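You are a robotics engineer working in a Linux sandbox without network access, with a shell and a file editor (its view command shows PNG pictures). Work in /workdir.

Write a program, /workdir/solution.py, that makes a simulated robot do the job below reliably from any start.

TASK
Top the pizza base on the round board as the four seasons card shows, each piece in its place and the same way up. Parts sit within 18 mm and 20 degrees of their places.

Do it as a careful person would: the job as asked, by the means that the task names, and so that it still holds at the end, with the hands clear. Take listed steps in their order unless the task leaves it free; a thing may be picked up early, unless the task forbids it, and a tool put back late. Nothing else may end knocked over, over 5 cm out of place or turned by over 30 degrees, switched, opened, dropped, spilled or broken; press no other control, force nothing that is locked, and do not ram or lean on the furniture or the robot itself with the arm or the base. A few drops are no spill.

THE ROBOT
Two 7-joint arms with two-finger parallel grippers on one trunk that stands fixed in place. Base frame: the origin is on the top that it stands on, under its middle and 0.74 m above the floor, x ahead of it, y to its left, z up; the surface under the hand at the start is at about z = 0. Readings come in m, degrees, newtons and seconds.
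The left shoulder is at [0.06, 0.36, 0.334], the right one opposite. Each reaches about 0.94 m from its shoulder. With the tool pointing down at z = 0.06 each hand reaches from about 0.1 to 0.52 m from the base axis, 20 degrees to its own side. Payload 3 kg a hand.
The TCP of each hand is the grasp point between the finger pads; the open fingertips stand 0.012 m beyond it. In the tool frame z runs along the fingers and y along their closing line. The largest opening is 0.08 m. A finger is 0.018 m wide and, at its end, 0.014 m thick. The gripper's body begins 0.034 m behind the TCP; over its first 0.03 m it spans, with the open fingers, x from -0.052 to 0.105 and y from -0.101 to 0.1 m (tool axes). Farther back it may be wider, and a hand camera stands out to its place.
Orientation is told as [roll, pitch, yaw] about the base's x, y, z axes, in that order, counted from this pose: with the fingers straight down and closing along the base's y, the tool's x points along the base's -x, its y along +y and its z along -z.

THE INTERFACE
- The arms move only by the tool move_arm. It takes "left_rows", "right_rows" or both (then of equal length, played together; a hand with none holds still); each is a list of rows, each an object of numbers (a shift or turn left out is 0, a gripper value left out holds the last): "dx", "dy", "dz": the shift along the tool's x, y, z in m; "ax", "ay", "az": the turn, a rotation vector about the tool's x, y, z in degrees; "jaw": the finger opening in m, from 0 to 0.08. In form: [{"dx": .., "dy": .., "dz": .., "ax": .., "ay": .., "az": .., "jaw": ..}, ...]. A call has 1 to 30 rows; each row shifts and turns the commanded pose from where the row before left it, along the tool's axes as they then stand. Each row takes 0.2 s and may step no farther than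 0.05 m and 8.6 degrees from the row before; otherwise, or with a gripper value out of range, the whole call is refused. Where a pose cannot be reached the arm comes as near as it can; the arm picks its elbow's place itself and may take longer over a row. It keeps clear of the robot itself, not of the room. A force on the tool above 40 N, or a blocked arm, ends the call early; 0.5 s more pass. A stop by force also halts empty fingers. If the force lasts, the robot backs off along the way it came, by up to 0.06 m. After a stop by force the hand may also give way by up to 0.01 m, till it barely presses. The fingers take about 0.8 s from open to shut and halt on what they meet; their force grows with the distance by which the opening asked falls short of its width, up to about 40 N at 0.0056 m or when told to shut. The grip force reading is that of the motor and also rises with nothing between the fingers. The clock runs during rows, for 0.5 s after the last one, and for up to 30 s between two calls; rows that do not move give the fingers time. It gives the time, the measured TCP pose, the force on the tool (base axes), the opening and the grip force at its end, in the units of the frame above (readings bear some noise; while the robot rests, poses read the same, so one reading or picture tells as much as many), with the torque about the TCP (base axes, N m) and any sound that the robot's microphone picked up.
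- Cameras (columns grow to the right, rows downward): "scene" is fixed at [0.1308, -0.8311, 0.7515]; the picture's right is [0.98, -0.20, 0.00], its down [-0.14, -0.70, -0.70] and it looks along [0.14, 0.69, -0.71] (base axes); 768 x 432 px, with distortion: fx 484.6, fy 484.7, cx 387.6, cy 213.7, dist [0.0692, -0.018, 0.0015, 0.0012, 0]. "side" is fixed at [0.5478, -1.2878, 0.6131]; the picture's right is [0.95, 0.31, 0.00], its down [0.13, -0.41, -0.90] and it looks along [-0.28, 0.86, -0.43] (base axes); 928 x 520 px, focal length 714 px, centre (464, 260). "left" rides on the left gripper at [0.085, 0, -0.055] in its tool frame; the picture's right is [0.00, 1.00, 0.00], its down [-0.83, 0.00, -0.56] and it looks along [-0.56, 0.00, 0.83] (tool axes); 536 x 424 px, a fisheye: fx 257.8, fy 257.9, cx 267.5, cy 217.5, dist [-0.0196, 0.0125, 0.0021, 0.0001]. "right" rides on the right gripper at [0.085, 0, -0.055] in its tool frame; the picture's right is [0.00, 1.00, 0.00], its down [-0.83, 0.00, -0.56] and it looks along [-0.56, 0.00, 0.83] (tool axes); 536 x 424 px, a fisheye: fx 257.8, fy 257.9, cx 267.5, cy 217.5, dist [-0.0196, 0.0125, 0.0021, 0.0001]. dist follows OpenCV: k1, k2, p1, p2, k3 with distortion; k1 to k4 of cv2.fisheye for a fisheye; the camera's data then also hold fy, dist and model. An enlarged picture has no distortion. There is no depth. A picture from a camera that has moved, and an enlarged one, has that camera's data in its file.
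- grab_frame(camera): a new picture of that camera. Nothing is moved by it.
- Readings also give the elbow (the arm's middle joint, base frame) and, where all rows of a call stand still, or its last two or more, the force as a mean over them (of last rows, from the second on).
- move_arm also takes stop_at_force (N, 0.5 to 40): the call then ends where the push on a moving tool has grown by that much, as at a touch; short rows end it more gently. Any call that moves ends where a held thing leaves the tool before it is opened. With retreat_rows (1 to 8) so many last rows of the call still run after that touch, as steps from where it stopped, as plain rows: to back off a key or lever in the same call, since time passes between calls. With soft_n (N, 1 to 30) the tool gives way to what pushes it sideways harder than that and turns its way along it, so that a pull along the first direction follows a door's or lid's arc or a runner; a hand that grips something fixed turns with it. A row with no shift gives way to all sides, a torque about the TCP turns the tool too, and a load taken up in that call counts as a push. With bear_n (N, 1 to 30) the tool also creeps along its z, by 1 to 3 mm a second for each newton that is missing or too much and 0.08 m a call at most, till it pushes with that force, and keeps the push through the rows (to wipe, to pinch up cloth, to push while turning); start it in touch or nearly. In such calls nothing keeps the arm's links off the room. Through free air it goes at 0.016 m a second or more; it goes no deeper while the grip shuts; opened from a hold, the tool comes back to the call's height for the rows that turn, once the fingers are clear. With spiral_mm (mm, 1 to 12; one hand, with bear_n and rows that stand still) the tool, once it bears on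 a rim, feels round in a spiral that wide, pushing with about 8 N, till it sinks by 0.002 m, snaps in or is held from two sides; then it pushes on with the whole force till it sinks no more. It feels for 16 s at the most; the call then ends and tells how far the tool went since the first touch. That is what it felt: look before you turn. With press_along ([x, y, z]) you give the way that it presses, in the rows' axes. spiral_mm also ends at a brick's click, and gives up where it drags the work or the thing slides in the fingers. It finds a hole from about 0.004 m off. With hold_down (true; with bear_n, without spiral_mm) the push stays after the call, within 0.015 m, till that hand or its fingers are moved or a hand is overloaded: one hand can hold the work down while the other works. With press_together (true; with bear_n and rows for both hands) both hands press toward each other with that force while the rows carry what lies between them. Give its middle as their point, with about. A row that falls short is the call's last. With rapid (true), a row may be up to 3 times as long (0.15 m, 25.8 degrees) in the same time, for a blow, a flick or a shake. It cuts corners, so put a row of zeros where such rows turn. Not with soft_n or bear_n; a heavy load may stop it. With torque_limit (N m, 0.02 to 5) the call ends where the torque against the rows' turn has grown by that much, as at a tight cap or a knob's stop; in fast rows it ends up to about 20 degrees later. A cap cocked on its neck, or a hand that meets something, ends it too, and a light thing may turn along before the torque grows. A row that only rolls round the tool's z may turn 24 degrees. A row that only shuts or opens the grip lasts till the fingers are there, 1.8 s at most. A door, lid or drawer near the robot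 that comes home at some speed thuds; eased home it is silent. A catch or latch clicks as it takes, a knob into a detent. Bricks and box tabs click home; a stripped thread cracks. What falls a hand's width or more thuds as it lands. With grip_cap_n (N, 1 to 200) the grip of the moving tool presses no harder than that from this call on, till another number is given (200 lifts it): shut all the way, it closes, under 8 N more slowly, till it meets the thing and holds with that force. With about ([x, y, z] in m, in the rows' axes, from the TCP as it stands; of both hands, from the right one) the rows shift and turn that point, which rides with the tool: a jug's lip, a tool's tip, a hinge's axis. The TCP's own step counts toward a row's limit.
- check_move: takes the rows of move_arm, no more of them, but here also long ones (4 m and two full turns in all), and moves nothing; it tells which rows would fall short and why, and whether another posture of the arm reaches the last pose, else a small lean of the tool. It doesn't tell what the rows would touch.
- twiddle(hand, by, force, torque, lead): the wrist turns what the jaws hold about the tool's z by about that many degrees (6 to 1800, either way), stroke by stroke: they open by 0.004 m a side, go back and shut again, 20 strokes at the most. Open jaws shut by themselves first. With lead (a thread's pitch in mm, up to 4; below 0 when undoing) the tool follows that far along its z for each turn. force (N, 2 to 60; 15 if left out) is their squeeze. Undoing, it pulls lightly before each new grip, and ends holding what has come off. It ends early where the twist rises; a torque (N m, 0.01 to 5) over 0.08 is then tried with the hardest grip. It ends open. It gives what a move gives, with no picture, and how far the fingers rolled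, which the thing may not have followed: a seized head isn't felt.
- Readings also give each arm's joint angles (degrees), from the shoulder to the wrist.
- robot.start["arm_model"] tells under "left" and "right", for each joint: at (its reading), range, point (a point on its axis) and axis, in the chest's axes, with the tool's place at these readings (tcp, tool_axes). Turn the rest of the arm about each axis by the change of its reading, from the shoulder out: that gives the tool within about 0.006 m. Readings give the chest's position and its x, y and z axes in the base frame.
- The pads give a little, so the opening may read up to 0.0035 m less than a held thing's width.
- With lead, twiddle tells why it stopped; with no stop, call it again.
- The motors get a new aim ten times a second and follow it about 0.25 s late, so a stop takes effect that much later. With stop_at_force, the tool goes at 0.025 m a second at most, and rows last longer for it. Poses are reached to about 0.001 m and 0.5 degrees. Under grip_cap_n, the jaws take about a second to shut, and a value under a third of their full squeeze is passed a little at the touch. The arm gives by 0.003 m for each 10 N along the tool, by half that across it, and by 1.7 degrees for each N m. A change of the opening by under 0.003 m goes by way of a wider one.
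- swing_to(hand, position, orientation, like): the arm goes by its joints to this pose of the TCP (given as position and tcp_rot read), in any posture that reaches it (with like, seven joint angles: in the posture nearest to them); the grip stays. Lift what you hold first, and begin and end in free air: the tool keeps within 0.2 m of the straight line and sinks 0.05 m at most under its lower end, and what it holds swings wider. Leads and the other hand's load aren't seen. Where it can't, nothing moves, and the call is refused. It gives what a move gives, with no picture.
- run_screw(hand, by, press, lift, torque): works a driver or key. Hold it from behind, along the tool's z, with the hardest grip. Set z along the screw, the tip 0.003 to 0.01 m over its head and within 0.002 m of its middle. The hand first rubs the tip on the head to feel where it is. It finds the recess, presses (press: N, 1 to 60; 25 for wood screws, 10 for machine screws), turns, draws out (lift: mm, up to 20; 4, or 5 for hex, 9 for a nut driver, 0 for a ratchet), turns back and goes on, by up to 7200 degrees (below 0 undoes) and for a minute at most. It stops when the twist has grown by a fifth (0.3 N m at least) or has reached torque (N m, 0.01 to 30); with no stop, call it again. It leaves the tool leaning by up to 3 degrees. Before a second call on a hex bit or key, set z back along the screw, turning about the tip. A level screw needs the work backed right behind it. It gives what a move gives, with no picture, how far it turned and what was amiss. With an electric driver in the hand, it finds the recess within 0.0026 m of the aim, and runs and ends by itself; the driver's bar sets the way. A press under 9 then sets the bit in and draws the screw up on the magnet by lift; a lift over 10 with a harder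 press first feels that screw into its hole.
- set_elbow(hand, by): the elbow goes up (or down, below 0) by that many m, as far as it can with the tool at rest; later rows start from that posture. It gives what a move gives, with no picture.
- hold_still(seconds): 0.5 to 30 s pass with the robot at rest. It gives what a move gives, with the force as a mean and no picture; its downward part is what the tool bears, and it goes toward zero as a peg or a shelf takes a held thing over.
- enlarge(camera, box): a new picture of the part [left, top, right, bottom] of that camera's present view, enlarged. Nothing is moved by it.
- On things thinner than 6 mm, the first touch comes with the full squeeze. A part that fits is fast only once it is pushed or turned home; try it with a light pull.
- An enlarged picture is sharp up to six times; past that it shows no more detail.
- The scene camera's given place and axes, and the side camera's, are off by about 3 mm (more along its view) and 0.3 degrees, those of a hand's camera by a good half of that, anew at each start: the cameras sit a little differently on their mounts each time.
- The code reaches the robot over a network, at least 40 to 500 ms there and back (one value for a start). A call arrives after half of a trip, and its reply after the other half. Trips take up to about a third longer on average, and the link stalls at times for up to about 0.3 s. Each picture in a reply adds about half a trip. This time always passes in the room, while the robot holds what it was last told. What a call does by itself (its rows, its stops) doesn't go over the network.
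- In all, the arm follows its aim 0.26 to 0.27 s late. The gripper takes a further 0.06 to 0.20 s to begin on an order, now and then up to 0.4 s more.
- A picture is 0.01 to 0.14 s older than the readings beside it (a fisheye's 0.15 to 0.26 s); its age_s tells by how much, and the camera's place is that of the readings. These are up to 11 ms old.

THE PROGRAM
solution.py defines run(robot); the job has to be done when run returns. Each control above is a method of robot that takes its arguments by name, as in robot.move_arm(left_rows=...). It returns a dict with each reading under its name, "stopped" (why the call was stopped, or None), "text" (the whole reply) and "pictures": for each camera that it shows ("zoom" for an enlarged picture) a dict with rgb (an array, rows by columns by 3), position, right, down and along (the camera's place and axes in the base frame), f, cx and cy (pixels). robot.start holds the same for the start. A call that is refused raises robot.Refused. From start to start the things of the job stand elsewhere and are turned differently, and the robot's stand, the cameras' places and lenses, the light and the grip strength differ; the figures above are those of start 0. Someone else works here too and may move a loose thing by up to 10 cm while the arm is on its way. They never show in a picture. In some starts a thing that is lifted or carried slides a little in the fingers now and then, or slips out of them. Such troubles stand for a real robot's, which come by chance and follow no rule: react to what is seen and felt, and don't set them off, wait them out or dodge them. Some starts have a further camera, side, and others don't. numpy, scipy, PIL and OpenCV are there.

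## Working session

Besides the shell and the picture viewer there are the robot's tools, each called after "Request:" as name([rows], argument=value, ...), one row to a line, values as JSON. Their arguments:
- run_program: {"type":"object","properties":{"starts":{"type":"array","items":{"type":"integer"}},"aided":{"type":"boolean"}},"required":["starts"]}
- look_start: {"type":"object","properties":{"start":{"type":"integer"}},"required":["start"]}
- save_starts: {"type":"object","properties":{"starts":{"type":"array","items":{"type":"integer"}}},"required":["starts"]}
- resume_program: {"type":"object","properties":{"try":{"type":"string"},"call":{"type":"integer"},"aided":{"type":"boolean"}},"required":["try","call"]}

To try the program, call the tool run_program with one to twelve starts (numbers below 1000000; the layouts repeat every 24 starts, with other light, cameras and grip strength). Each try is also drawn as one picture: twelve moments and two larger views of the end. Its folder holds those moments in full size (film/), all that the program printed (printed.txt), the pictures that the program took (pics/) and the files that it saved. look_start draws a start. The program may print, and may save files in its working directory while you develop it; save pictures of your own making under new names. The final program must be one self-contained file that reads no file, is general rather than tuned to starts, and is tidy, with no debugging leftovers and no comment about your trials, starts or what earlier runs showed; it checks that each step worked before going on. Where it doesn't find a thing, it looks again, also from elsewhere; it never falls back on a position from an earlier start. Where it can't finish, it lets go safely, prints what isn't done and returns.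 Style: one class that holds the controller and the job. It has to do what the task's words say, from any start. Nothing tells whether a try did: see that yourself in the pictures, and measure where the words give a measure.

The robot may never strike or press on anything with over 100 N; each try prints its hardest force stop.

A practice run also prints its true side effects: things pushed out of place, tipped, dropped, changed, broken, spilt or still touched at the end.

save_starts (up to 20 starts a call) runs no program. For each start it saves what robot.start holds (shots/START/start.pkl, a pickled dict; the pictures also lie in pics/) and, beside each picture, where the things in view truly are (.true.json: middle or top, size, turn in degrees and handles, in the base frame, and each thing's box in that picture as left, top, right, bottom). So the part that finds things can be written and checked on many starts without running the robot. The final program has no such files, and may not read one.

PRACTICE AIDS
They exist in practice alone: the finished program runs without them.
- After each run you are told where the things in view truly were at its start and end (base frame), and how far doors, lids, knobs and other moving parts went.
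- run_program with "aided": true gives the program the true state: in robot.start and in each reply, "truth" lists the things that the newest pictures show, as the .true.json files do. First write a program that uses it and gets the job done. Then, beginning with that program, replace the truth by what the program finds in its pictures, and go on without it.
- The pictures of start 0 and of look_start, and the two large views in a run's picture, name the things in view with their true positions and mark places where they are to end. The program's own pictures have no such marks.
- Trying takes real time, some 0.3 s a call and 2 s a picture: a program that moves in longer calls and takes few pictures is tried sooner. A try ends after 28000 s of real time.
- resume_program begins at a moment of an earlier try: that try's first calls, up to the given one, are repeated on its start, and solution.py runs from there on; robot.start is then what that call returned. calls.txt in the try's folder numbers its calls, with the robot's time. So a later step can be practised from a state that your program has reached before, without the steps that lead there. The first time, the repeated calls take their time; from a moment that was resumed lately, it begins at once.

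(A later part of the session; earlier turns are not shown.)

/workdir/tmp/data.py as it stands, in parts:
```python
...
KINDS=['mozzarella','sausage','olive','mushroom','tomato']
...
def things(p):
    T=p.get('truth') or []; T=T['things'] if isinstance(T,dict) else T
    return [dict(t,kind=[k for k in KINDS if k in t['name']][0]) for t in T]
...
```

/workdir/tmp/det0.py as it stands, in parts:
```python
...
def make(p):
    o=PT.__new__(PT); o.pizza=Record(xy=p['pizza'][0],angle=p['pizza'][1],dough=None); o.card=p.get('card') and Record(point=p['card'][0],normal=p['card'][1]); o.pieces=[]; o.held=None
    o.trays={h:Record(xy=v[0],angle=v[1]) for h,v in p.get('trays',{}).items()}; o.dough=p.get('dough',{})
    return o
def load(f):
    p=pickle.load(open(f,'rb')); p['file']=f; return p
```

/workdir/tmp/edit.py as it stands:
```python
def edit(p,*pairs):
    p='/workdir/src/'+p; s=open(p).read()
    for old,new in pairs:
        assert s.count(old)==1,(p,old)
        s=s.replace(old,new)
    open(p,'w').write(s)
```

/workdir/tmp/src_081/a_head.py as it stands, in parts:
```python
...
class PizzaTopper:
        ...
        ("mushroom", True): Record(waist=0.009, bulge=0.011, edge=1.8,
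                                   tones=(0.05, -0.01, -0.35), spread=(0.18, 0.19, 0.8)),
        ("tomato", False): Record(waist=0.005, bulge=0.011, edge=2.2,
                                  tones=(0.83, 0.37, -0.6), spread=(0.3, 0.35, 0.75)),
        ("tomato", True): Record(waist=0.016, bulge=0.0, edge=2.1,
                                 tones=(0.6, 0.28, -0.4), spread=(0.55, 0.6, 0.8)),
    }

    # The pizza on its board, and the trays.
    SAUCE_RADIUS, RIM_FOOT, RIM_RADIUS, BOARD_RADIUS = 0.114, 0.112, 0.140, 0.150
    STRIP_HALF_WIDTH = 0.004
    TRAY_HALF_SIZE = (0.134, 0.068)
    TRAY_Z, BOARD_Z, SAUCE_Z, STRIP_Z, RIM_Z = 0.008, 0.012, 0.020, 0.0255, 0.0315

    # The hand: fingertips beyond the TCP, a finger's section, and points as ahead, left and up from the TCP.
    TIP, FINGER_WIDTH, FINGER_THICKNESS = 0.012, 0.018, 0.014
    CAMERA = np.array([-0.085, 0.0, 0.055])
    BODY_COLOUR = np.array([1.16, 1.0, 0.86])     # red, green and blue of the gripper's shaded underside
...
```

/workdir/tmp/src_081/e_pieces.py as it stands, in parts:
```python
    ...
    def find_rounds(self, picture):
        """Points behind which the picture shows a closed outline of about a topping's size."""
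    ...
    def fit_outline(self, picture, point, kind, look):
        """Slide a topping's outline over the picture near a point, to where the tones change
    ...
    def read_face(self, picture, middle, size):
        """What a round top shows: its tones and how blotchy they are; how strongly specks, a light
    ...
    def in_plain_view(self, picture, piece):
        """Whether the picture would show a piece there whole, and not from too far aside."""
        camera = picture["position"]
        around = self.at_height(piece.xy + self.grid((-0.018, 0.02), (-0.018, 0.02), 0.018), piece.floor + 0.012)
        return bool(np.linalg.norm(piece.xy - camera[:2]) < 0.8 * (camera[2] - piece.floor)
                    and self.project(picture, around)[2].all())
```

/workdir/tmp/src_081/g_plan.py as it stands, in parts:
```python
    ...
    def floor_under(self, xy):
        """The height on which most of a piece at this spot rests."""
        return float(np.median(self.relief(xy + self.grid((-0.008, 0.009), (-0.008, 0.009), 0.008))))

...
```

View /workdir/runs/081_start334/film.png

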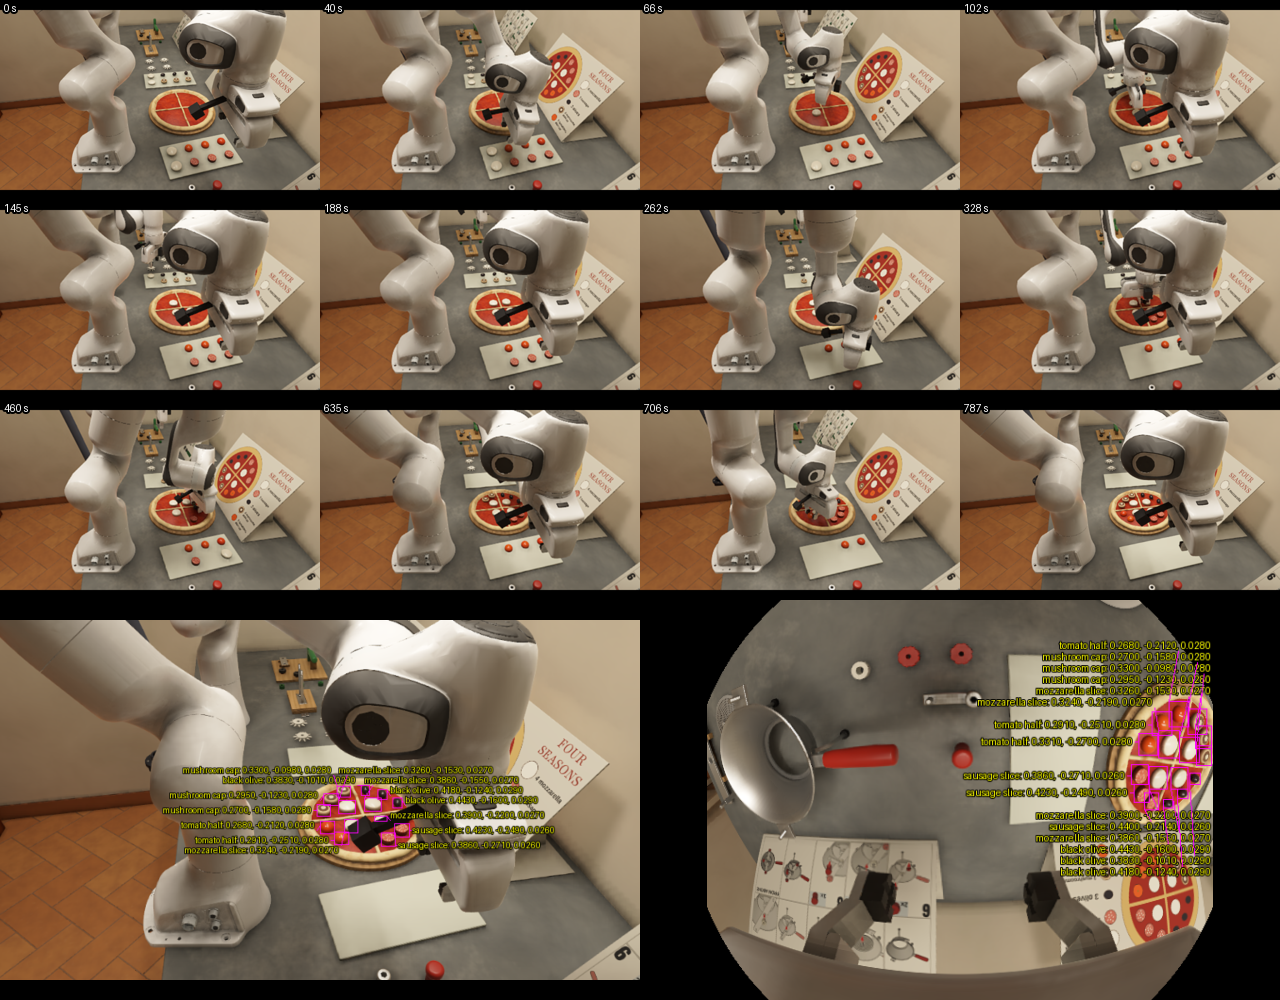

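```bash
cd /workdir; ls runs/081_start334 runs/081_start334/film; cat runs/081_start334/printed.txt | head; cat tmp/score.py; cat src/e_pieces.py src/c_pizza.py
```

```text
runs/081_start334:
calls.txt
film
film.png
pics
printed.txt
solution.py

runs/081_start334/film:
00_0s.png
01_40s.png
02_66s.png
03_102s.png
04_145s.png
05_188s.png
06_262s.png
07_328s.png
08_460s.png
09_635s.png
10_706s.png
11_787s.png
Setback: the sausage is no longer under the hand.
Setback: the olive slipped from the fingers.
Setback: the fingers met something above the olive.
All 16 pieces lie in their places.
# scores aided runs from the truth beside the last pictures; lists setbacks and detector errors
from det0 import *
P={'mozzarella':[(a*32,b*32) for a in(1,-1) for b in(1,-1)]}
for k,(a,b) in dict(olive=(1,1),sausage=(1,-1),mushroom=(-1,1),tomato=(-1,-1)).items(): P[k]=[(a*x,b*y) for x,y in((86,26),(63.5,63.5),(26,86))]
import re
for d in sorted(d for pat in sys.argv[1:] for d in glob.glob('/workdir/runs/'+pat)):
    fs=sorted(glob.glob(d+'/p[0-9]*.pkl')); log=open(d+'/log.txt').read()
    L=[load(f) for f in fs[-6:]]; T=max((things(p) for p in L[::-1]),key=len); line=''
    if T:
        c,a=L[-1]['pizza']; worst=0; ang=0
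        for k,pl in P.items():
            for q in pl:
                goal=c+PT.turn(a)@np.array(q)/1000; t=min((t for t in T if t['kind']==k),key=lambda t:np.linalg.norm(t['centre'][:2]-goal),default=None)
                if t is None: worst=999; continue
                worst=max(worst,np.linalg.norm(t['centre'][:2]-goal)*1000)
                if k=='olive': ang=max(ang,abs(PT.wrap(t['yaw']-90-a)))
        line='n=%d worst %.1f mm, olive %.0f deg, tilt %.0f, pizza %s %.1f'%(len(T),worst,ang,max(t['tilt'] for t in T),(c*1000).round(),a)
    print(os.path.basename(d),line,'| pics',len(fs),'plans',log.count('PLAN'),"touches",log.count("STOP"),'sounds',log.count('SOUND'),re.findall('RECOVER (.*)',log))
    # ------------------------------------------------------------------ seeing the pieces

    def find_rounds(self, picture):
        """Points behind which the picture shows a closed outline of about a topping's size."""
        x, y, reach = picture["position"] + (0, 0, 0.02)
        ground = self.at_height(self.grid((x - reach, x + reach), (y - reach, y + reach), 0.001), 0.022)
        colours, seen = self.sample(picture, ground)
        tones = cv2.GaussianBlur(self.tones(colours), (0, 0), 1.0)
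        slopes = np.stack([cv2.Sobel(tones, -1, *order, scale=1 / 8) for order in ((0, 1), (1, 0))], -1)
        radii, angles = range(10, 21, 2), range(0, 180, 15)
        rings = np.zeros((len(radii), *seen.shape), np.float32)
        for angle in angles:
            axes = np.float32(self.turn(angle))
            across, along = np.moveaxis(np.linalg.norm(slopes @ axes, axis=2), -1, 0)
            edge = cv2.dilate((across - 0.5 * along) * seen, np.ones((3, 3), np.uint8))
            edge = np.log(np.clip(edge, 0.015, 0.4) / 0.015)
            for ring, radius in zip(rings, radii):
                shift = np.rint(radius * axes[:, 0]).astype(int)
                ring += np.roll(edge, shift, (0, 1)) + np.roll(edge, -shift, (0, 1))
        score = cv2.GaussianBlur(rings.max(0) / (2 * len(angles)), (0, 0), 1.0)
        return ground[(score == cv2.dilate(score, np.ones((17, 17), np.uint8))) & (score > 0.8) & seen]

    def fit_outline(self, picture, point, kind, look):
        """Slide a topping's outline over the picture near a point, to where the tones change
        most across it and least along it."""
        shape, camera = self.KINDS[kind], picture["position"]
        slope = (point - camera)[:2] / (camera[2] - point[2])

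        def middle_on(floor):
            return camera[:2] + slope * (camera[2] - floor - look.waist)

        perch = max((piece.perch for piece in self.pieces
                     if piece.kind == kind and np.linalg.norm(middle_on(piece.perch) - piece.xy) < 0.012), default=0.0)
        floor = perch or self.floor_under(point[:2])
        fit = Record(xy=middle_on(floor), angle=0.0, floor=floor, perch=perch, slope=slope)
        normals, tangents = np.moveaxis([self.turn(angle) for angle in range(0, 360, 12)], -1, 0)
        probes = 0.0012 * np.array([normals, -normals, tangents, -tangents])
        for reach, turns in ((0.0075, np.arange(0, 180, 30)), (0.0025, np.arange(-24, 25, 4))):
            middles = fit.xy + self.grid((-reach, reach * 1.1), (-reach, reach * 1.1), reach / 5).reshape(-1, 2)
            fit.sharpness = -1.0
            for angle in fit.angle + turns if shape.long > shape.short else [0.0]:
                axes = self.turn(angle) * (shape.long, shape.short)
                outline = normals @ (axes @ axes.T + look.bulge ** 2 * np.outer(slope, slope))
                outline /= np.sqrt((outline * normals).sum(1, keepdims=True))
                points = middles[:, None] + (outline + probes).reshape(-1, 2)
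                colours, seen = self.sample(picture, self.at_height(points, floor + look.waist))
                outer, inner, ahead, behind = np.split(self.tones(colours), 4, axis=1)
                edge = np.linalg.norm(outer - inner, axis=-1) - np.linalg.norm(ahead - behind, axis=-1)
                sharpness = np.log(np.maximum(edge, 0.02) / 0.02).mean(1)
                best = sharpness.argmax()
                if sharpness[best] > fit.sharpness:
                    fit.xy, fit.angle, fit.sharpness = middles[best], self.wrap(angle), sharpness[best]
                    fit.whole = seen[best].mean() > 0.8
        return fit

    def read_face(self, picture, middle, size):
        """What a round top shows: its tones and how blotchy they are; how strongly specks, a light
        boss or a dark hole stand out; and how rough it is near its rim, next to near its middle."""
        def tones_at(points):
            tones = self.tones(self.sample(picture, middle + self.at_height(points, 0.0))[0])
            return tones, tones[..., 2] - tones[..., 0] / 2

        patch = self.grid((-0.018, 0.0181), (-0.018, 0.0181), 0.0006)
        radius = np.linalg.norm(patch, axis=-1)
        tones, green = tones_at(patch)
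        face = Record(tones=np.median(tones[radius < 0.75 * size], axis=0))
        face.blotches = np.percentile(np.linalg.norm((tones - face.tones)[radius < 0.85 * size, :2], axis=-1), 90)
        fine = cv2.GaussianBlur(green, (0, 0), 1.2) - cv2.GaussianBlur(green, (0, 0), 3.5)
        peaks = fine[(fine == cv2.dilate(fine, np.ones((3, 3), np.uint8))) & (radius < 0.0115)]
        face.specks = np.sort(np.r_[peaks, np.zeros(6)])[-6]
        dot, ring = radius < 0.003, (radius > 0.006) & (radius < 0.009)
        coarse = cv2.filter2D(tones[..., 2], -1, np.float32(dot / dot.sum() - ring / ring.sum()))
        face.boss, face.hole = coarse[radius < 0.008].max(), -coarse[radius < 0.005].min()

        def roughness(radii, step):
            green = tones_at(np.array([np.outer(radii, self.turn(angle)[0]) for angle in range(0, 360, 12)]))[1]
            return np.abs(green - (np.roll(green, step, 0) + np.roll(green, -step, 0)) / 2)

        face.rough_rim = (np.median(roughness((0.010, 0.011, 0.012), 1))
                          / (roughness(np.arange(3, 8) / 1000, 2).mean() + 0.003))
        return face

    @staticmethod
    def bears_marks(face, kind, flipped):
        """Sausage has fat up to its rim, a cut tomato seeds in its middle, and a mushroom's underside
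        a light stalk. Cheese and a mushroom's top are plain, and no topping has a hole."""
        if kind == "olive":
            return True
        if kind == "mushroom" and not flipped:
            return face.boss > max(0.37, face.hole) and face.blotches < 0.3
        if kind == "sausage":
            return face.specks > 0.06 and face.rough_rim > 0.4 and face.hole < 0.25 and face.blotches < 0.38
        if kind == "tomato":
            return (face.specks > 0.08 and face.rough_rim < 0.4 if flipped else face.specks < 0.1) and face.hole < 0.25
        return face.specks < 0.06 and face.boss < 0.37 and face.hole < 0.18 and face.blotches < 0.2

    def tone_misfit(self, picture, look, tones):
        """How far tones are from a look's, in its spreads. What lies in shade looks a little warmer."""
        excess = tones - self.dough.get(picture["hand"], self.pizza.dough) - look.tones
        return (excess + np.minimum(excess[..., 2:], 0) * (0.1, 0.15, 0)) / look.spread

    def identify(self, picture, point, kind, flipped):
        """The piece of this kind that lies this way up near a point, or None.
        Less is asked of it where such a piece is known to lie."""
        look = self.LOOKS[kind, flipped]
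        around = self.at_height(point[:2] + self.grid((-0.008, 0.0081), (-0.008, 0.0081), 0.002), point[2])
        tones = cv2.blur(self.tones(self.sample(picture, around)[0]), (3, 3))
        if np.percentile(np.abs(self.tone_misfit(picture, look, tones)).max(-1), 25) > 1.3:
            return None
        fit = self.fit_outline(picture, point, kind, look)
        known = any(piece.kind == kind and np.linalg.norm(piece.xy - fit.xy) < 0.012 for piece in self.pieces)
        if fit.sharpness < look.edge - 0.15 * known:
            return None
        face = self.read_face(picture, np.r_[fit.xy, fit.floor + max(look.waist, 0.009)], self.KINDS[kind].short)
        misfit = self.tone_misfit(picture, look, face.tones)
        if np.abs(misfit).max() > 1 + 0.4 * known or not self.bears_marks(face, kind, flipped):
            return None
        return Record(kind=kind, flipped=float(flipped), merit=fit.sharpness - misfit @ misfit / 2 + 0.7 * known,
                      missed=0, tries=0, **vars(fit))

    def spot_pieces(self, picture):
        """The toppings that a picture shows whole. Of two readings of the same thing the better one counts."""
        camera, found, pieces = picture["position"], [], []
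        for point in self.find_rounds(picture):
            behind_card = self.card and (point - self.card.point) @ self.card.normal < 0.01
            if not behind_card and np.linalg.norm((point - camera)[:2]) < 1.1 * (camera[2] - point[2]):
                found += [self.identify(picture, point, *look) for look in self.LOOKS]
        for piece in sorted(filter(None, found), key=lambda piece: -piece.merit):
            if all(np.linalg.norm(piece.xy - other.xy) > 0.02 for other in pieces):
                pieces.append(piece)
        return [piece for piece in pieces if piece.whole]

    def in_plain_view(self, picture, piece):
        """Whether the picture would show a piece there whole, and not from too far aside."""
        camera = picture["position"]
        around = self.at_height(piece.xy + self.grid((-0.018, 0.02), (-0.018, 0.02), 0.018), piece.floor + 0.012)
        return bool(np.linalg.norm(piece.xy - camera[:2]) < 0.8 * (camera[2] - piece.floor)
                    and self.project(picture, around)[2].all())

    # ------------------------------------------------------------------ seeing the pizza and the trays

    def spot_pizza(self, picture):
        """Search a whole picture for a red disc with a pale rim and a cross of dough. It must lie
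        within reach: the card's drawing can look the same, but seems to lie far behind."""
        step = 0.004
        ground = self.grid((0.0, 0.72), (-0.8, 0.8), step)
        colours, seen = self.sample(picture, self.at_height(ground, self.SAUCE_Z))
        red = ((self.tones(colours)[..., 0] > 0.45) & seen).astype(np.float32)
        radius = np.linalg.norm(self.grid((-0.14, 0.142), (-0.14, 0.142), step), axis=-1)
        disc, ring = radius < 0.108, (radius > 0.122) & (radius < 0.14)
        fit = cv2.filter2D(red, -1, (disc / disc.sum() - ring / ring.sum()).astype(np.float32),
                           borderType=cv2.BORDER_CONSTANT)
        fit[ground[..., 0] > self.REACH] = 0
        for _ in range(3):
            best = np.unravel_index(fit.argmax(), fit.shape)
            if fit[best] < 0.3:
                break
            for angle in sorted(range(-40, 50, 10), key=abs):
                pizza = self.fit_cross(picture, Record(xy=ground[best], angle=angle))
                if pizza and pizza.support >= 32 and np.linalg.norm(pizza.xy - ground[best]) < 0.02:
                    return pizza
            fit[np.linalg.norm(ground - ground[best], axis=-1) < 0.1] = 0
        return None

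    def fit_cross(self, picture, guess):
        """Refine the pizza's pose on its dough strips; None if they are not near the guess."""
        xy, angle = np.array(guess.xy, float), float(guess.angle)
        along = np.tile(np.r_[-0.102:-0.011:0.005, 0.012:0.103:0.005], 2)
        across = np.arange(-0.020, 0.0201, 0.0005)
        flank = 14
        second = np.arange(len(along)) >= len(along) // 2
        for tolerance in (0.006, 0.003, 0.002):
            ahead, left = self.turn(angle).T
            way = np.where(second[:, None], left, ahead)
            side = np.where(second[:, None], -ahead, left)
            points = xy + (along[:, None] * way)[:, None] + across[:, None] * side[:, None]
            colours, seen = self.sample(picture, self.at_height(points, self.STRIP_Z - 0.002))
            redness = cv2.blur(self.tones(colours)[..., 0], (7, 1))
            before, middle, after = redness[:, :-2 * flank], redness[:, flank:-flank], redness[:, 2 * flank:]
            ridge = np.minimum(before, after) - middle
            ridge[(middle > 0.55) | ~seen[:, :-2 * flank] | ~seen[:, 2 * flank:]] = 0
            found = ridge.max(1) > 0.15
            weight = np.maximum(ridge - 0.6 * ridge.max(1, keepdims=True), 0) + 1e-9
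            offset = weight @ across[flank:-flank] / weight.sum(1)
            if min(found[second].sum(), found[~second].sum()) < 6:
                return None
            model = np.c_[side, along][found]
            fit = least_squares(lambda p: model @ p - offset[found], np.zeros(3), jac=lambda p: model,
                                loss="cauchy", f_scale=tolerance / 2)
            xy, angle = xy + fit.x[:2], angle + np.degrees(fit.x[2])
            found[found] = np.abs(fit.fun) < tolerance
        if min(found[second].sum(), found[~second].sum()) < 6:
            return None
        dough = self.tones(colours)[np.arange(len(along)), flank + ridge.argmax(1)]
        return Record(xy=xy, angle=angle, support=int(found.sum()), dough=np.median(dough[found], axis=0))

    def spot_tray(self, picture):
        """Search a picture for a rectangle of a tray's size that is lighter than what is round it."""
        step = 0.002
        ground = picture["position"][:2] + self.grid((-0.1, 0.36), (-0.2, 0.2), step)
        colours, seen = self.sample(picture, self.at_height(ground, self.TRAY_Z))
        lightness = self.tones(colours)[..., 2]
        inflow = -sum(np.gradient(np.clip(np.gradient(lightness, axis=k), -0.12, 0.12) * seen, axis=k) for k in (0, 1))
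        around = self.grid((-0.152, 0.153), (-0.152, 0.153), step)
        tray = Record(support=0.0)
        for angle in range(-44, 45, 2):
            inside = np.float32((np.abs(around @ self.turn(angle)) < self.TRAY_HALF_SIZE).all(-1))
            fit = cv2.filter2D(np.float32(inflow), -1, inside, borderType=cv2.BORDER_CONSTANT)
            if fit.max() > tray.support:
                tray = Record(xy=ground[np.unravel_index(fit.argmax(), fit.shape)], angle=angle, support=fit.max())
        return tray if tray.support > 20 else None
```

```bash
cd /workdir/tmp; cat e1.py e2.py det0.py; ls set | sed 's/_p[0-9]*.pkl//' | sort | uniq -c | tail -50; cat ../src/b_geom.py
```

```text
from det0 import *
from multiprocessing import Pool
def one(f):
    cv2.setNumThreads(1)
    p=load(f); o=make(p); t=time.time(); S=o.spot_pieces(p); dt=time.time()-t
    T=[t for t in things(p)]
    out=[]
    used=set()
    for t in T:
        xy=np.array(t['centre'][:2])
        if t['foot_top_z'][0]>0.04: continue
        plain=o.in_plain_view(p,Record(xy=xy,floor=o.floor_under(xy)))
        d=[np.linalg.norm(s.xy-xy) for s in S]
        i=int(np.argmin(d)) if d and min(d)<0.014 else None
        if i is not None: used.add(i)
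        out.append(dict(f=f,t=t,plain=plain,s=None if i is None else vars(S[i]),h=p['position'][2],by=p.get('by')))
    for i,s in enumerate(S):
        if i not in used: out.append(dict(f=f,t=None,s=vars(s),h=p['position'][2],plain=o.in_plain_view(p,s),by=p.get('by')))
    return out,dt
if __name__=='__main__':
    fs=sorted(f for pat in sys.argv[1:] or ['*'] for f in glob.glob('/workdir/tmp/set/'+pat+'.pkl'))
    with Pool(2) as P: res=P.map(one,fs,8)
    R=[r for o,_ in res for r in o]; print(len(fs),'time',np.mean([d for _,d in res]),np.max([d for _,d in res]))
    pickle.dump(R,open('/workdir/tmp/ev.pkl','wb'))
from det0 import *
np.set_printoptions(precision=1,suppress=True,linewidth=200)
R=pickle.load(open('/workdir/tmp/ev.pkl','rb'))
def crops(L,out,cols=12):
    ims=[]
    for r in L:
        p=load(r['f']); o=make(p); xy=r['s']['xy'] if r['s'] else np.array(r['t']['centre'][:2])
        c,_=o.sample(p,o.at_height(xy+o.grid((.04,-.04),(.04,-.04),-.0008),o.floor_under(xy)+.009))
        im=np.ascontiguousarray(c[...,::-1].astype(np.uint8))
        cv2.putText(im,'%s>%s'%(r['t']['kind'][:3]+'!'*(r['t']['tilt']>60) if r['t'] else '-',r['s']['kind'][:3]+'!'*int(r['s']['flipped']) if r['s'] else '-'),(1,10),0,.35,(0,255,0),1); cv2.putText(im,os.path.basename(r['f'])[1:-4],(1,97),0,.33,(0,255,255),1); ims.append(im)
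    cv2.imwrite(out,mont(ims,cols))
miss=[r for r in R if r['t'] and r['plain'] and not r['s']]
wrong=[r for r in R if r['t'] and r['s'] and r['s']['kind']!=r['t']['kind']]
flip=[r for r in R if r['t'] and r['s'] and r['s']['kind']==r['t']['kind'] and r['t']['kind'] in('tomato','mushroom') and (r['t']['tilt']>60)!=bool(r['s']['flipped'])]
false=[r for r in R if not r['t']]
if __name__=='__main__':
    for k in KINDS:
        for fl in (0,1):
            T=[r for r in R if r['t'] and r['t']['kind']==k and (r['t']['tilt']>60)==fl]
            if not T: continue
            e=np.array([np.linalg.norm(r['s']['xy']-r['t']['centre'][:2])*1000 for r in T if r['s'] and r['h']<0.2])
            print(k,fl,'plain',sum(r['plain'] for r in T),'miss',sum(r['plain'] and not r['s'] for r in T),'found',sum(bool(r['s']) for r in T),'wrong',sum(r['t']['kind']==k and (r['t']['tilt']>60)==fl for r in wrong),'flip',sum(r['t']['kind']==k and (r['t']['tilt']>60)==fl for r in flip),'false',sum(r['s']['kind']==k and r['s']['flipped']==fl for r in false),'err',np.percentile(e,[50,95,99,100]) if len(e) else '')
    a=np.array([abs(PT.wrap(r['s']['angle']-r['t']['yaw'])) for r in R if r['t'] and r['s'] and r['t']['kind']=='olive' and r['h']<0.2]); print('angle',np.percentile(a,[50,90,95,99,100]))
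    crops((wrong+flip)[:24]+false[:36]+miss[:36],'/workdir/tmp/a.png')
import sys; sys.path.insert(0,'/workdir/tmp')
from data import *
import time
src=''.join(open('/workdir/src/'+f).read() for f in sorted(os.listdir('/workdir/src')) if f[0] in 'abcdefgh')
ns={}; exec(compile(src,'src','exec'),ns); PT=ns['PizzaTopper']; Record=ns['Record']
def make(p):
    o=PT.__new__(PT); o.pizza=Record(xy=p['pizza'][0],angle=p['pizza'][1],dough=None); o.card=p.get('card') and Record(point=p['card'][0],normal=p['card'][1]); o.pieces=[]; o.held=None
    o.trays={h:Record(xy=v[0],angle=v[1]) for h,v in p.get('trays',{}).items()}; o.dough=p.get('dough',{})
    return o
def load(f):
    p=pickle.load(open(f,'rb')); p['file']=f; return p
     53 014_s26
     55 014_s27
     54 014_s28
     54 014_s33
     54 014_s38
     55 014_s41
     55 014_s58
     55 014_s71
     54 015_s28
     55 015_s41
     12 016_s0
     50 017_s1
      8 018_s102
     10 018_s107
     67 019_s102
     67 019_s107
     66 019_s112
     67 026_s123
     75 028_s200
     80 028_s201
     76 028_s202
     78 028_s203
     86 029_s204
     90 029_s205
     81 029_s206
     78 029_s207
     82 029_s208
     76 029_s209
     78 029_s210
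     78 029_s211
     79 029_s212
     79 029_s213
     87 029_s214
     85 029_s215
    202 079_s2044
     85 079_s2065
     82 079_s2125
    105 079_s2189
     75 079_s2207
     85 079_s322
    # ------------------------------------------------------------------ geometry

    @staticmethod
    def turn(angle):
        c, s = np.cos(np.radians(angle)), np.sin(np.radians(angle))
        return np.array([[c, -s], [s, c]])

    @staticmethod
    def wrap(angle, period=180):
        return (angle + period / 2) % period - period / 2

    @staticmethod
    def at_height(xy, z):
        xy = np.asarray(xy, float)
        return np.concatenate([xy, np.broadcast_to(z, xy.shape[:-1])[..., None]], -1)

    @staticmethod
    def tool_axes(yaw, pitch=0.0, roll=0.0):
        turned = Rotation.from_euler("xyz", [roll, pitch, yaw], degrees=True)
        return turned.as_matrix() @ np.diag([-1.0, 1.0, -1.0])

    @staticmethod
    def camera_axes(picture):
        return np.array([picture["right"], picture["down"], picture["along"]], float)

    def white_balance(self, picture):
        """Gains that undo a hand camera's colour cast, judged by the gripper at the picture's lower edge."""
        rows, columns = picture["rgb"].shape[:2]
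        body = picture["rgb"][rows - rows // 25:, columns * 3 // 8:columns * 5 // 8]
        cast = (np.median(body, axis=(0, 1)) + 1) / self.BODY_COLOUR
        return cast.mean() / cast

    def project(self, picture, points):
        """The pixels of these points, and whether each is in clear view."""
        x, y, z = np.moveaxis((points - picture["position"]) @ self.camera_axes(picture).T, -1, 0)
        seen = z > 0.01
        z = np.maximum(z, 0.01)
        a, b = x / z, y / z
        k = picture.get("dist")
        if picture.get("model") == "fisheye":
            r = np.hypot(a, b) + 1e-9
            t = np.arctan(r)
            between = picture.get("between_fingers", 0.0)
            seen &= (t < 1.05) & (b < np.where(np.abs(a) < between, 0.5, 0.22 if between else 0.1))
            scale = t * np.polyval([k[3], k[2], k[1], k[0], 1], t * t) / r
            a, b = a * scale, b * scale
        elif k is not None:
            r2 = a * a + b * b
            seen &= r2 < 1.5
            scale = np.polyval([k[4], k[1], k[0], 1], r2)
            a, b = (a * scale + 2 * k[2] * a * b + k[3] * (r2 + 2 * a * a),
                    b * scale + 2 * k[3] * a * b + k[2] * (r2 + 2 * b * b))
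        u, v = picture["f"] * a + picture["cx"], picture.get("fy", picture["f"]) * b + picture["cy"]
        rows, columns = picture["rgb"].shape[:2]
        seen &= (u >= 1) & (u < columns - 2) & (v >= 1) & (v < rows - 2)
        return u.astype(np.float32), v.astype(np.float32), seen

    def sample(self, picture, points):
        """The colours at a two-dimensional array of points, and whether each is in view."""
        u, v, seen = self.project(picture, points)
        colours = cv2.remap(np.asarray(picture["rgb"], np.float32), u, v, cv2.INTER_LINEAR,
                            borderMode=cv2.BORDER_REPLICATE)
        return colours, seen

    @staticmethod
    def grid(x_range, y_range, step):
        return np.stack(np.meshgrid(np.arange(*x_range, step), np.arange(*y_range, step), indexing="ij"), -1)

    @staticmethod
    def tones(colours):
        """Redness, yellowness and lightness, as logarithms, so that shade changes only the last."""
        r, g, b = np.moveaxis(np.log(colours + 8.0), -1, 0)
        return np.stack([r - g, g - b, (r + g) / 2], -1)

    @staticmethod
    def nearest_point(origins, directions):
        """Where these rays come closest to each other."""
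        across = [np.eye(3) - np.outer(d, d) / (d @ d) for d in directions]
        return np.linalg.solve(sum(across), sum(m @ o for m, o in zip(across, origins)))
```

```bash
cd /workdir/tmp; time python3 e1.py '079_s2044*' && python3 e2.py; cat e4.py
```

```text
202 time 0.7317052076358607 1.817873477935791
mozzarella 0 plain 218 miss 53 found 249 wrong 11 flip 0 false 0 err [1.8 4.2 5.4 5.5]
sausage 0 plain 95 miss 5 found 122 wrong 1 flip 0 false 0 err [2.  3.7 4.2 4.3]
olive 0 plain 102 miss 11 found 148 wrong 0 flip 0 false 0 err [1.1 2.1 2.2 2.2]
mushroom 0 plain 178 miss 78 found 153 wrong 24 flip 0 false 0 err [1.9 4.2 4.5 4.6]
tomato 0 plain 102 miss 0 found 147 wrong 0 flip 4 false 0 err [2.3 3.3 3.8 4.1]
angle [2.  4.  5.4 6.  6. ]
from det0 import *
from multiprocessing import Pool
def aug(rgb,g,rd,ye):
    return np.clip(rgb*g*np.exp(np.array([rd*.6,-rd*.4,-rd*.4-ye])),0,255)
AUG=dict(old=None,plain=(1,0,0),dark=(.65,0,0),bright=(1.35,0,0),blown=(1.65,0,0),orange=(1.1,.42,.23))
def untone(t): return np.exp([t[2]+t[0]/2,t[2]-t[0]/2,t[2]-t[0]/2-t[1]])-8
def prep(f,name):
    p=load(f); o=make(p); a=AUG[name]
    if a:
        g=o.white_balance(p)/np.exp(np.array([a[1]*.6,-a[1]*.4,-a[1]*.4-a[2]])); g/=g.mean()
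        p['rgb']=np.float32(aug(p['rgb'],*a)*g); o.dough={h:o.tones(aug(untone(t),*a)*g) for h,t in o.dough.items()}
    return p,o
def one(job):
    cv2.setNumThreads(1); f,name=job
    p,o=prep(f,name); S=o.spot_pieces(p); out=[]; used=set()
    for t in things(p):
        xy=np.array(t['centre'][:2])
        if t['foot_top_z'][0]>0.04: continue
        d=[np.linalg.norm(s.xy-xy) for s in S]; i=int(np.argmin(d)) if d and min(d)<0.014 else None
        if i is not None: used.add(i)
        out.append(dict(a=name,f=f,t=t,plain=o.in_plain_view(p,Record(xy=xy,floor=o.floor_under(xy))),s=None if i is None else vars(S[i]),h=p['position'][2]))
    return out+[dict(a=name,f=f,t=None,s=vars(s),h=p['position'][2]) for i,s in enumerate(S) if i not in used]
if __name__=='__main__':
    fs=sorted(glob.glob('/workdir/tmp/set/*.pkl')); fs=fs[::max(len(fs)//int(sys.argv[1]),1)]; names=sys.argv[2:] or list(AUG)
    with Pool(os.cpu_count()) as P: R=sum(P.map(one,[(f,n) for n in names for f in fs],8),[])
    pickle.dump(R,open('/workdir/tmp/ev4.pkl','wb')); print(len(fs),'pictures; kind: missed/wrong kind/wrong side/in view')
    for n in names:
        line=n.ljust(7)
        for k in KINDS:
            T=[r for r in R if r['a']==n and r['t'] and r['t']['kind']==k and r['t']['tilt']<30]
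            line+=' %s %d/%d/%d/%d'%(k[:4],sum(r['plain'] and not r['s'] for r in T),sum(bool(r['s']) and r['s']['kind']!=k for r in T),sum(bool(r['s']) and r['s']['kind']==k and r['s']['flipped']>.5 for r in T),sum(r['plain'] for r in T))
        F=[r['s']['kind'][:4] for r in R if r['a']==n and not r['t']]
        print(line,'false',{k:F.count(k) for k in set(F)})
real	1m17.280s
user	2m19.899s
sys	0m2.668s
```

```bash
cd /workdir; cmp solution.py tmp/solution_081.py && echo same-as-081
```

```text
same-as-081
```

View /workdir/tmp/a.png

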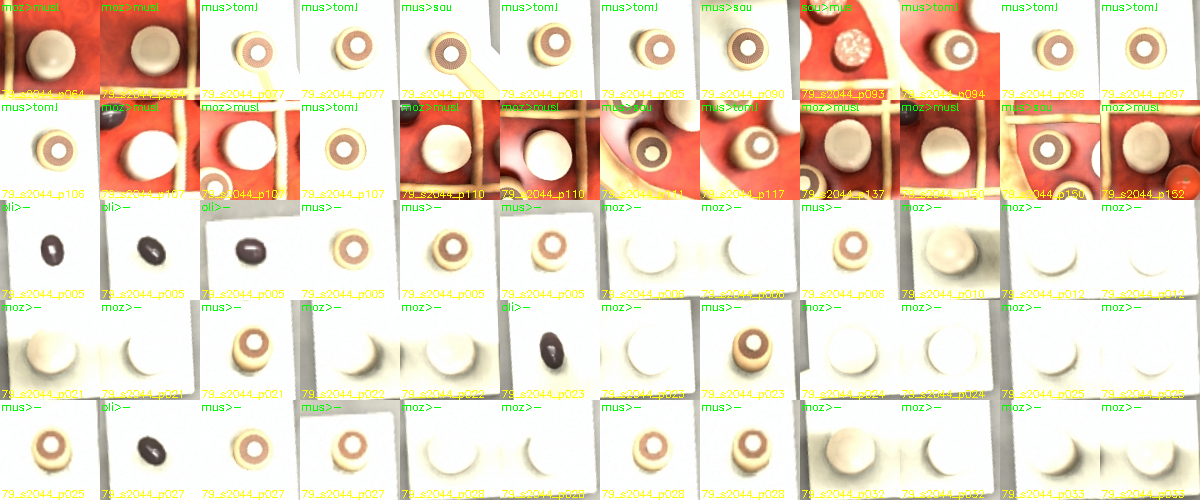

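```bash
cd /workdir/tmp; cat > d5.py <<'EOF'
from det0 import *
np.set_printoptions(precision=2,suppress=True,linewidth=200)
import collections
G=collections.defaultdict(list)
for f in sorted(glob.glob('/workdir/tmp/set/*.pkl'))[::3]:
    p=load(f); o=make(p); name=os.path.basename(f).rsplit('_',1)[0]
    if not name.startswith('079'):
        continue
    G[name,p['hand']].append(o.dough.get(p['hand'],np.full(3,np.nan)))
for k,v in G.items(): print(k,len(v),np.nanmedian(v,0),np.nanstd(v,0))
EOF
python3 d5.py; cat prep.py | head -40; cat data.py
```

```text
('079_s2044', 'left') 42 [0.   0.19 5.57] [0.04 0.11 0.02]
('079_s2044', 'right') 25 [0.21 0.37 5.19] [0.02 0.03 0.12]
('079_s2065', 'left') 14 [0.19 0.35 5.28] [0.03 0.04 0.1 ]
('079_s2065', 'right') 14 [0.03 0.31 5.54] [0.06 0.06 0.04]
('079_s2125', 'left') 15 [0.16 0.34 5.38] [0.04 0.04 0.09]
('079_s2125', 'right') 13 [0.1  0.3  5.23] [0.04 0.04 0.09]
('079_s2189', 'left') 21 [0.13 0.3  5.2 ] [0.02 0.03 0.1 ]
('079_s2189', 'right') 14 [0.13 0.3  5.05] [0.03 0.03 0.1 ]
('079_s2207', 'left') 14 [0.16 0.3  5.39] [0.04 0.05 0.12]
('079_s2207', 'right') 11 [0.17 0.3  5.43] [0.03 0.04 0.06]
('079_s322', 'left') 17 [0.11 0.33 5.19] [0.06 0.05 0.07]
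('079_s322', 'right') 11 [0.15 0.31 5.3 ] [0.02 0.03 0.08]
# fills in the fields that older pictures lack; writes tmp/set/*.pkl
from det0 import *
os.makedirs('/workdir/tmp/set',exist_ok=True)
for pat in sys.argv[1:]:
  for d in sorted(glob.glob('/workdir/runs/'+pat)):
    fs=sorted(glob.glob(d+'/p*.pkl')); dough={}; trays={}; n=0
    P=[load(f) for f in fs]
    import json; J=[(f[:-5].split('_')[-1],json.load(open(f))['position']) for f in glob.glob(d+'/pics/*.json') if f.endswith(('left.json','right.json'))]
    card=next((p['card'] for p in P if p.get('card')),None)
    for p in P:
        T=things(p)
        if not usable(p) or not T: continue
        for h,s in (('left',1),('right',-1)):
            xy=np.array([t['centre'][:2] for t in T if (t['centre'][1]-p['pizza'][0][1])*s>0.17])
            if h not in trays and len(xy)==8:
                v=np.linalg.eigh(np.cov(xy.T))[1][:,1]; trays[h]=(xy.mean(0),PT.wrap(np.degrees(np.arctan2(v[1],v[0]))))
    for p in P:
        if not usable(p) or not things(p): continue
        if 'hand' not in p:
            p['hand']=min(J,key=lambda j:np.linalg.norm(np.array(j[1])-p['position']))[0]
        if 'between_fingers' not in p:
            g=p.get('gap',0.06); held=any(t['foot_top_z'][0]>0.04 for t in things(p))
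            p['between_fingers']=0.0 if held else max(g/0.22-0.02,0.01)
        if len(p.get('trays',{}))<2: p['trays']={**trays,**p.get('trays',{})}
        p['card']=p.get('card') or card
        o=make(p); z=o.fit_cross(p,o.pizza)
        if z and z.support>=40: dough[p['hand']]=z.dough
        if p['hand'] not in dough: continue
        p['dough']=dict(dough); n+=1
        pickle.dump(p,open('/workdir/tmp/set/%s_%s'%(os.path.basename(d).replace('start','s'),os.path.basename(p['file'])),'wb'))
    print(d[-12:],n,end='; ')
import pickle,glob,sys,cv2,numpy as np,os
sys.path.insert(0,'/workdir/tmp')
from cam import *; from mont import mont
KINDS=['mozzarella','sausage','olive','mushroom','tomato']
def files(pattern='runs/01[3-9]*'):
    return [f for d in sorted(glob.glob('/workdir/'+pattern)) for f in sorted(glob.glob(d+'/p*.pkl'))]
def things(p):
    T=p.get('truth') or []; T=T['things'] if isinstance(T,dict) else T
    return [dict(t,kind=[k for k in KINDS if k in t['name']][0]) for t in T]
def usable(p): return p.get('model')=='fisheye' and p['along'][2]<-0.55 and p['position'][2]<0.3 and p.get('pizza') is not None
```

```bash
cd /workdir/tmp; cat > d6.py <<'EOF'
# features of the true pieces, fitted from their true spot
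from det0 import *
from multiprocessing import Pool
def one(f):
    cv2.setNumThreads(1); p=load(f); o=make(p); out=[]; R=o.find_rounds(p); cam=p['position']
    for t in things(p):
        xy=np.array(t['centre'][:2]); fl=o.floor_under(xy)
        if t['foot_top_z'][0]>0.04 or t['tilt']>30 or not o.in_plain_view(p,Record(xy=xy,floor=fl)): continue
        look=o.LOOKS[t['kind'],False]
        pt=cam+(np.r_[xy,fl+look.waist]-cam)*(cam[2]-.022)/(cam[2]-fl-look.waist)
        d=np.linalg.norm(R-pt,axis=1).min() if len(R) else 1
        fit=o.fit_outline(p,pt,t['kind'],look); face=o.read_face(p,np.r_[fit.xy,fit.floor+max(look.waist,.009)],o.KINDS[t['kind']].short)
        out.append(dict(f=os.path.basename(f),hand=p['hand'],kind=t['kind'],round=d,sharp=fit.sharpness,dough=o.dough.get(p['hand']),h=cam[2],on=fl>.015,**vars(face)))
    return out
if __name__=='__main__':
    fs=sorted(glob.glob('/workdir/tmp/set/079*.pkl'))+sorted(glob.glob('/workdir/tmp/set/029*.pkl'))[::6]
    with Pool(2) as P: R=sum(P.map(one,fs,8),[])
    pickle.dump(R,open('feat6.pkl','wb')); print(len(R))
EOF
time python3 d6.py; cat > d7.py <<'EOF'
import pickle,numpy as np
np.set_printoptions(precision=2,suppress=True,linewidth=200)
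R=pickle.load(open('feat6.pkl','rb'))
for k in ['mozzarella','sausage','olive','mushroom','tomato']:
    for name,sel in (('2044L',lambda r:'2044' in r['f'] and r['hand']=='left'),('2065R',lambda r:'2065' in r['f'] and r['hand']=='right'),('rest079',lambda r:r['f'][:3]=='079' and not('2044' in r['f'] and r['hand']=='left') and not('2065' in r['f'] and r['hand']=='right'))):
        T=[r for r in R if r['kind']==k and sel(r)]
        if not T: continue
        q=lambda key,i=None:np.percentile([r[key] if i is None else r[key][i] for r in T],[3,50,97])
        print(k[:4],name,len(T),'noround',sum(r['round']>.008 for r in T),'sharp',q('sharp'),'red',q('tones',0),'yel',q('tones',1),'L',q('tones',2),'boss',q('boss'),'hole',q('hole'),'blot',q('blotches'),'spk',q('specks'))
EOF
python3 d7.py
```

```text
2520
mozz 2044L 140 noround 29 sharp [0.75 3.29 3.74] red [-0.  -0.   0.1] yel [-0.  -0.   0.2] L [5.42 5.57 5.57] boss [0.   0.   0.06] hole [-0.    0.    0.02] blot [0.   0.02 0.2 ] spk [0.   0.   0.01]
mozz 2065R 50 noround 1 sharp [1.38 3.38 3.73] red [-0.01 -0.01  0.12] yel [-0.04  0.06  0.23] L [5.21 5.56 5.56] boss [0.   0.01 0.07] hole [-0.01  0.    0.05] blot [0.01 0.07 0.18] spk [0.   0.   0.01]
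mozz rest079 554 noround 0 sharp [2.03 3.43 3.86] red [-0.05  0.05  0.11] yel [0.04 0.11 0.2 ] L [4.89 5.3  5.56] boss [0.   0.05 0.11] hole [-0.01  0.01  0.06] blot [0.02 0.03 0.09] spk [0.   0.   0.01]
saus 2044L 24 noround 0 sharp [3.12 3.36 3.58] red [0.16 0.32 0.54] yel [0.17 0.19 0.22] L [5.19 5.38 5.47] boss [0.15 0.26 0.36] hole [0.03 0.05 0.06] blot [0.13 0.19 0.3 ] spk [0.09 0.14 0.22]
saus 2065R 26 noround 1 sharp [2.25 2.96 3.4 ] red [0.31 0.54 0.66] yel [0.15 0.22 0.26] L [4.84 5.24 5.39] boss [0.12 0.26 0.5 ] hole [0.02 0.05 0.13] blot [0.12 0.22 0.44] spk [0.07 0.17 0.28]
saus rest079 222 noround 1 sharp [2.61 3.21 3.64] red [0.36 0.57 0.69] yel [0.12 0.21 0.26] L [4.39 4.91 5.24] boss [0.16 0.28 0.46] hole [0.03 0.06 0.14] blot [0.11 0.2  0.31] spk [0.1  0.22 0.32]
oliv 2044L 86 noround 0 sharp [3.14 3.53 3.9 ] red [0.12 0.17 0.24] yel [0.   0.01 0.04] L [4.31 4.47 4.61] boss [0.35 0.59 0.92] hole [0.18 0.46 0.65] blot [0.07 0.15 0.25] spk [0.   0.16 0.24]
oliv rest079 179 noround 0 sharp [3.06 3.52 3.94] red [0.14 0.22 0.34] yel [-0.01  0.03  0.16] L [3.64 3.94 4.22] boss [0.26 0.62 0.99] hole [0.2  0.48 0.67] blot [0.08 0.2  0.37] spk [0.   0.13 0.25]
mush 2044L 154 noround 0 sharp [1.88 2.56 3.57] red [0.05 0.21 0.3 ] yel [0.17 0.22 0.27] L [4.8  5.23 5.53] boss [0.24 0.47 0.77] hole [-0.02  0.24  0.44] blot [0.18 0.26 0.33] spk [0.1  0.17 0.25]
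mush 2065R 9 noround 0 sharp [2.91 3.53 3.62] red [0.21 0.25 0.26] yel [0.21 0.25 0.27] L [4.9  5.07 5.19] boss [0.42 0.56 0.65] hole [0.1  0.31 0.4 ] blot [0.18 0.26 0.32] spk [0.16 0.18 0.2 ]
mush rest079 290 noround 2 sharp [2.17 2.74 3.66] red [0.16 0.26 0.34] yel [0.19 0.25 0.34] L [4.19 4.68 5.17] boss [0.53 0.68 0.8 ] hole [-0.08  0.31  0.49] blot [0.14 0.19 0.29] spk [0.13 0.21 0.26]
toma 2044L 25 noround 0 sharp [2.58 3.04 3.5 ] red [0.69 0.9  1.08] yel [0.44 0.64 0.76] L [4.91 5.11 5.22] boss [0.16 0.21 0.29] hole [-0.03  0.    0.03] blot [0.23 0.35 0.45] spk [0.01 0.04 0.11]
toma 2065R 34 noround 0 sharp [3.2  3.41 3.6 ] red [0.66 0.93 1.09] yel [0.51 0.68 0.91] L [4.65 5.02 5.22] boss [0.13 0.25 0.36] hole [-0.04  0.01  0.14] blot [0.29 0.42 0.54] spk [0.   0.01 0.04]
toma rest079 248 noround 0 sharp [2.87 3.57 3.79] red [0.84 0.98 1.15] yel [0.52 0.72 0.91] L [4.26 4.72 5.13] boss [0.14 0.27 0.38] hole [-0.07 -0.01  0.09] blot [0.26 0.42 0.59] spk [0.   0.02 0.06]
real	1m25.275s
user	2m38.802s
sys	0m5.719s
```

```bash
cd /workdir/tmp; python3 - <<'EOF'
from edit import edit
edit('a_head.py',("""    # The pizza on its board, and the trays.
""","""    # Dough is at least this red and yellow; it only looks paler where a picture is overexposed.
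    PALEST_DOUGH = (0.11, 0.28, 0.0)

    # The pizza on its board, and the trays.
"""))
edit('e_pieces.py',("""        excess = tones - self.dough.get(picture["hand"], self.pizza.dough) - look.tones
""","""        dough = np.maximum(self.dough.get(picture["hand"], self.pizza.dough), self.PALEST_DOUGH)
        excess = tones - dough - look.tones
"""))
EOF
time python3 e1.py '079_s2044*' && python3 e2.py
```

```text
202 time 0.7195274723638402 1.637824296951294
mozzarella 0 plain 218 miss 46 found 256 wrong 0 flip 0 false 0 err [1.6 3.1 3.5 3.5]
sausage 0 plain 95 miss 1 found 127 wrong 0 flip 0 false 0 err [1.9 3.7 4.1 4.3]
olive 0 plain 102 miss 0 found 172 wrong 0 flip 0 false 0 err [1.2 2.1 2.3 2.5]
mushroom 0 plain 178 miss 58 found 176 wrong 13 flip 0 false 0 err [1.6 3.8 4.4 4.6]
tomato 0 plain 102 miss 0 found 142 wrong 0 flip 4 false 0 err [2.3 3.3 3.8 4.1]
angle [2. 4. 6. 6. 6.]
real	1m15.412s
user	2m19.759s
sys	0m2.464s
```

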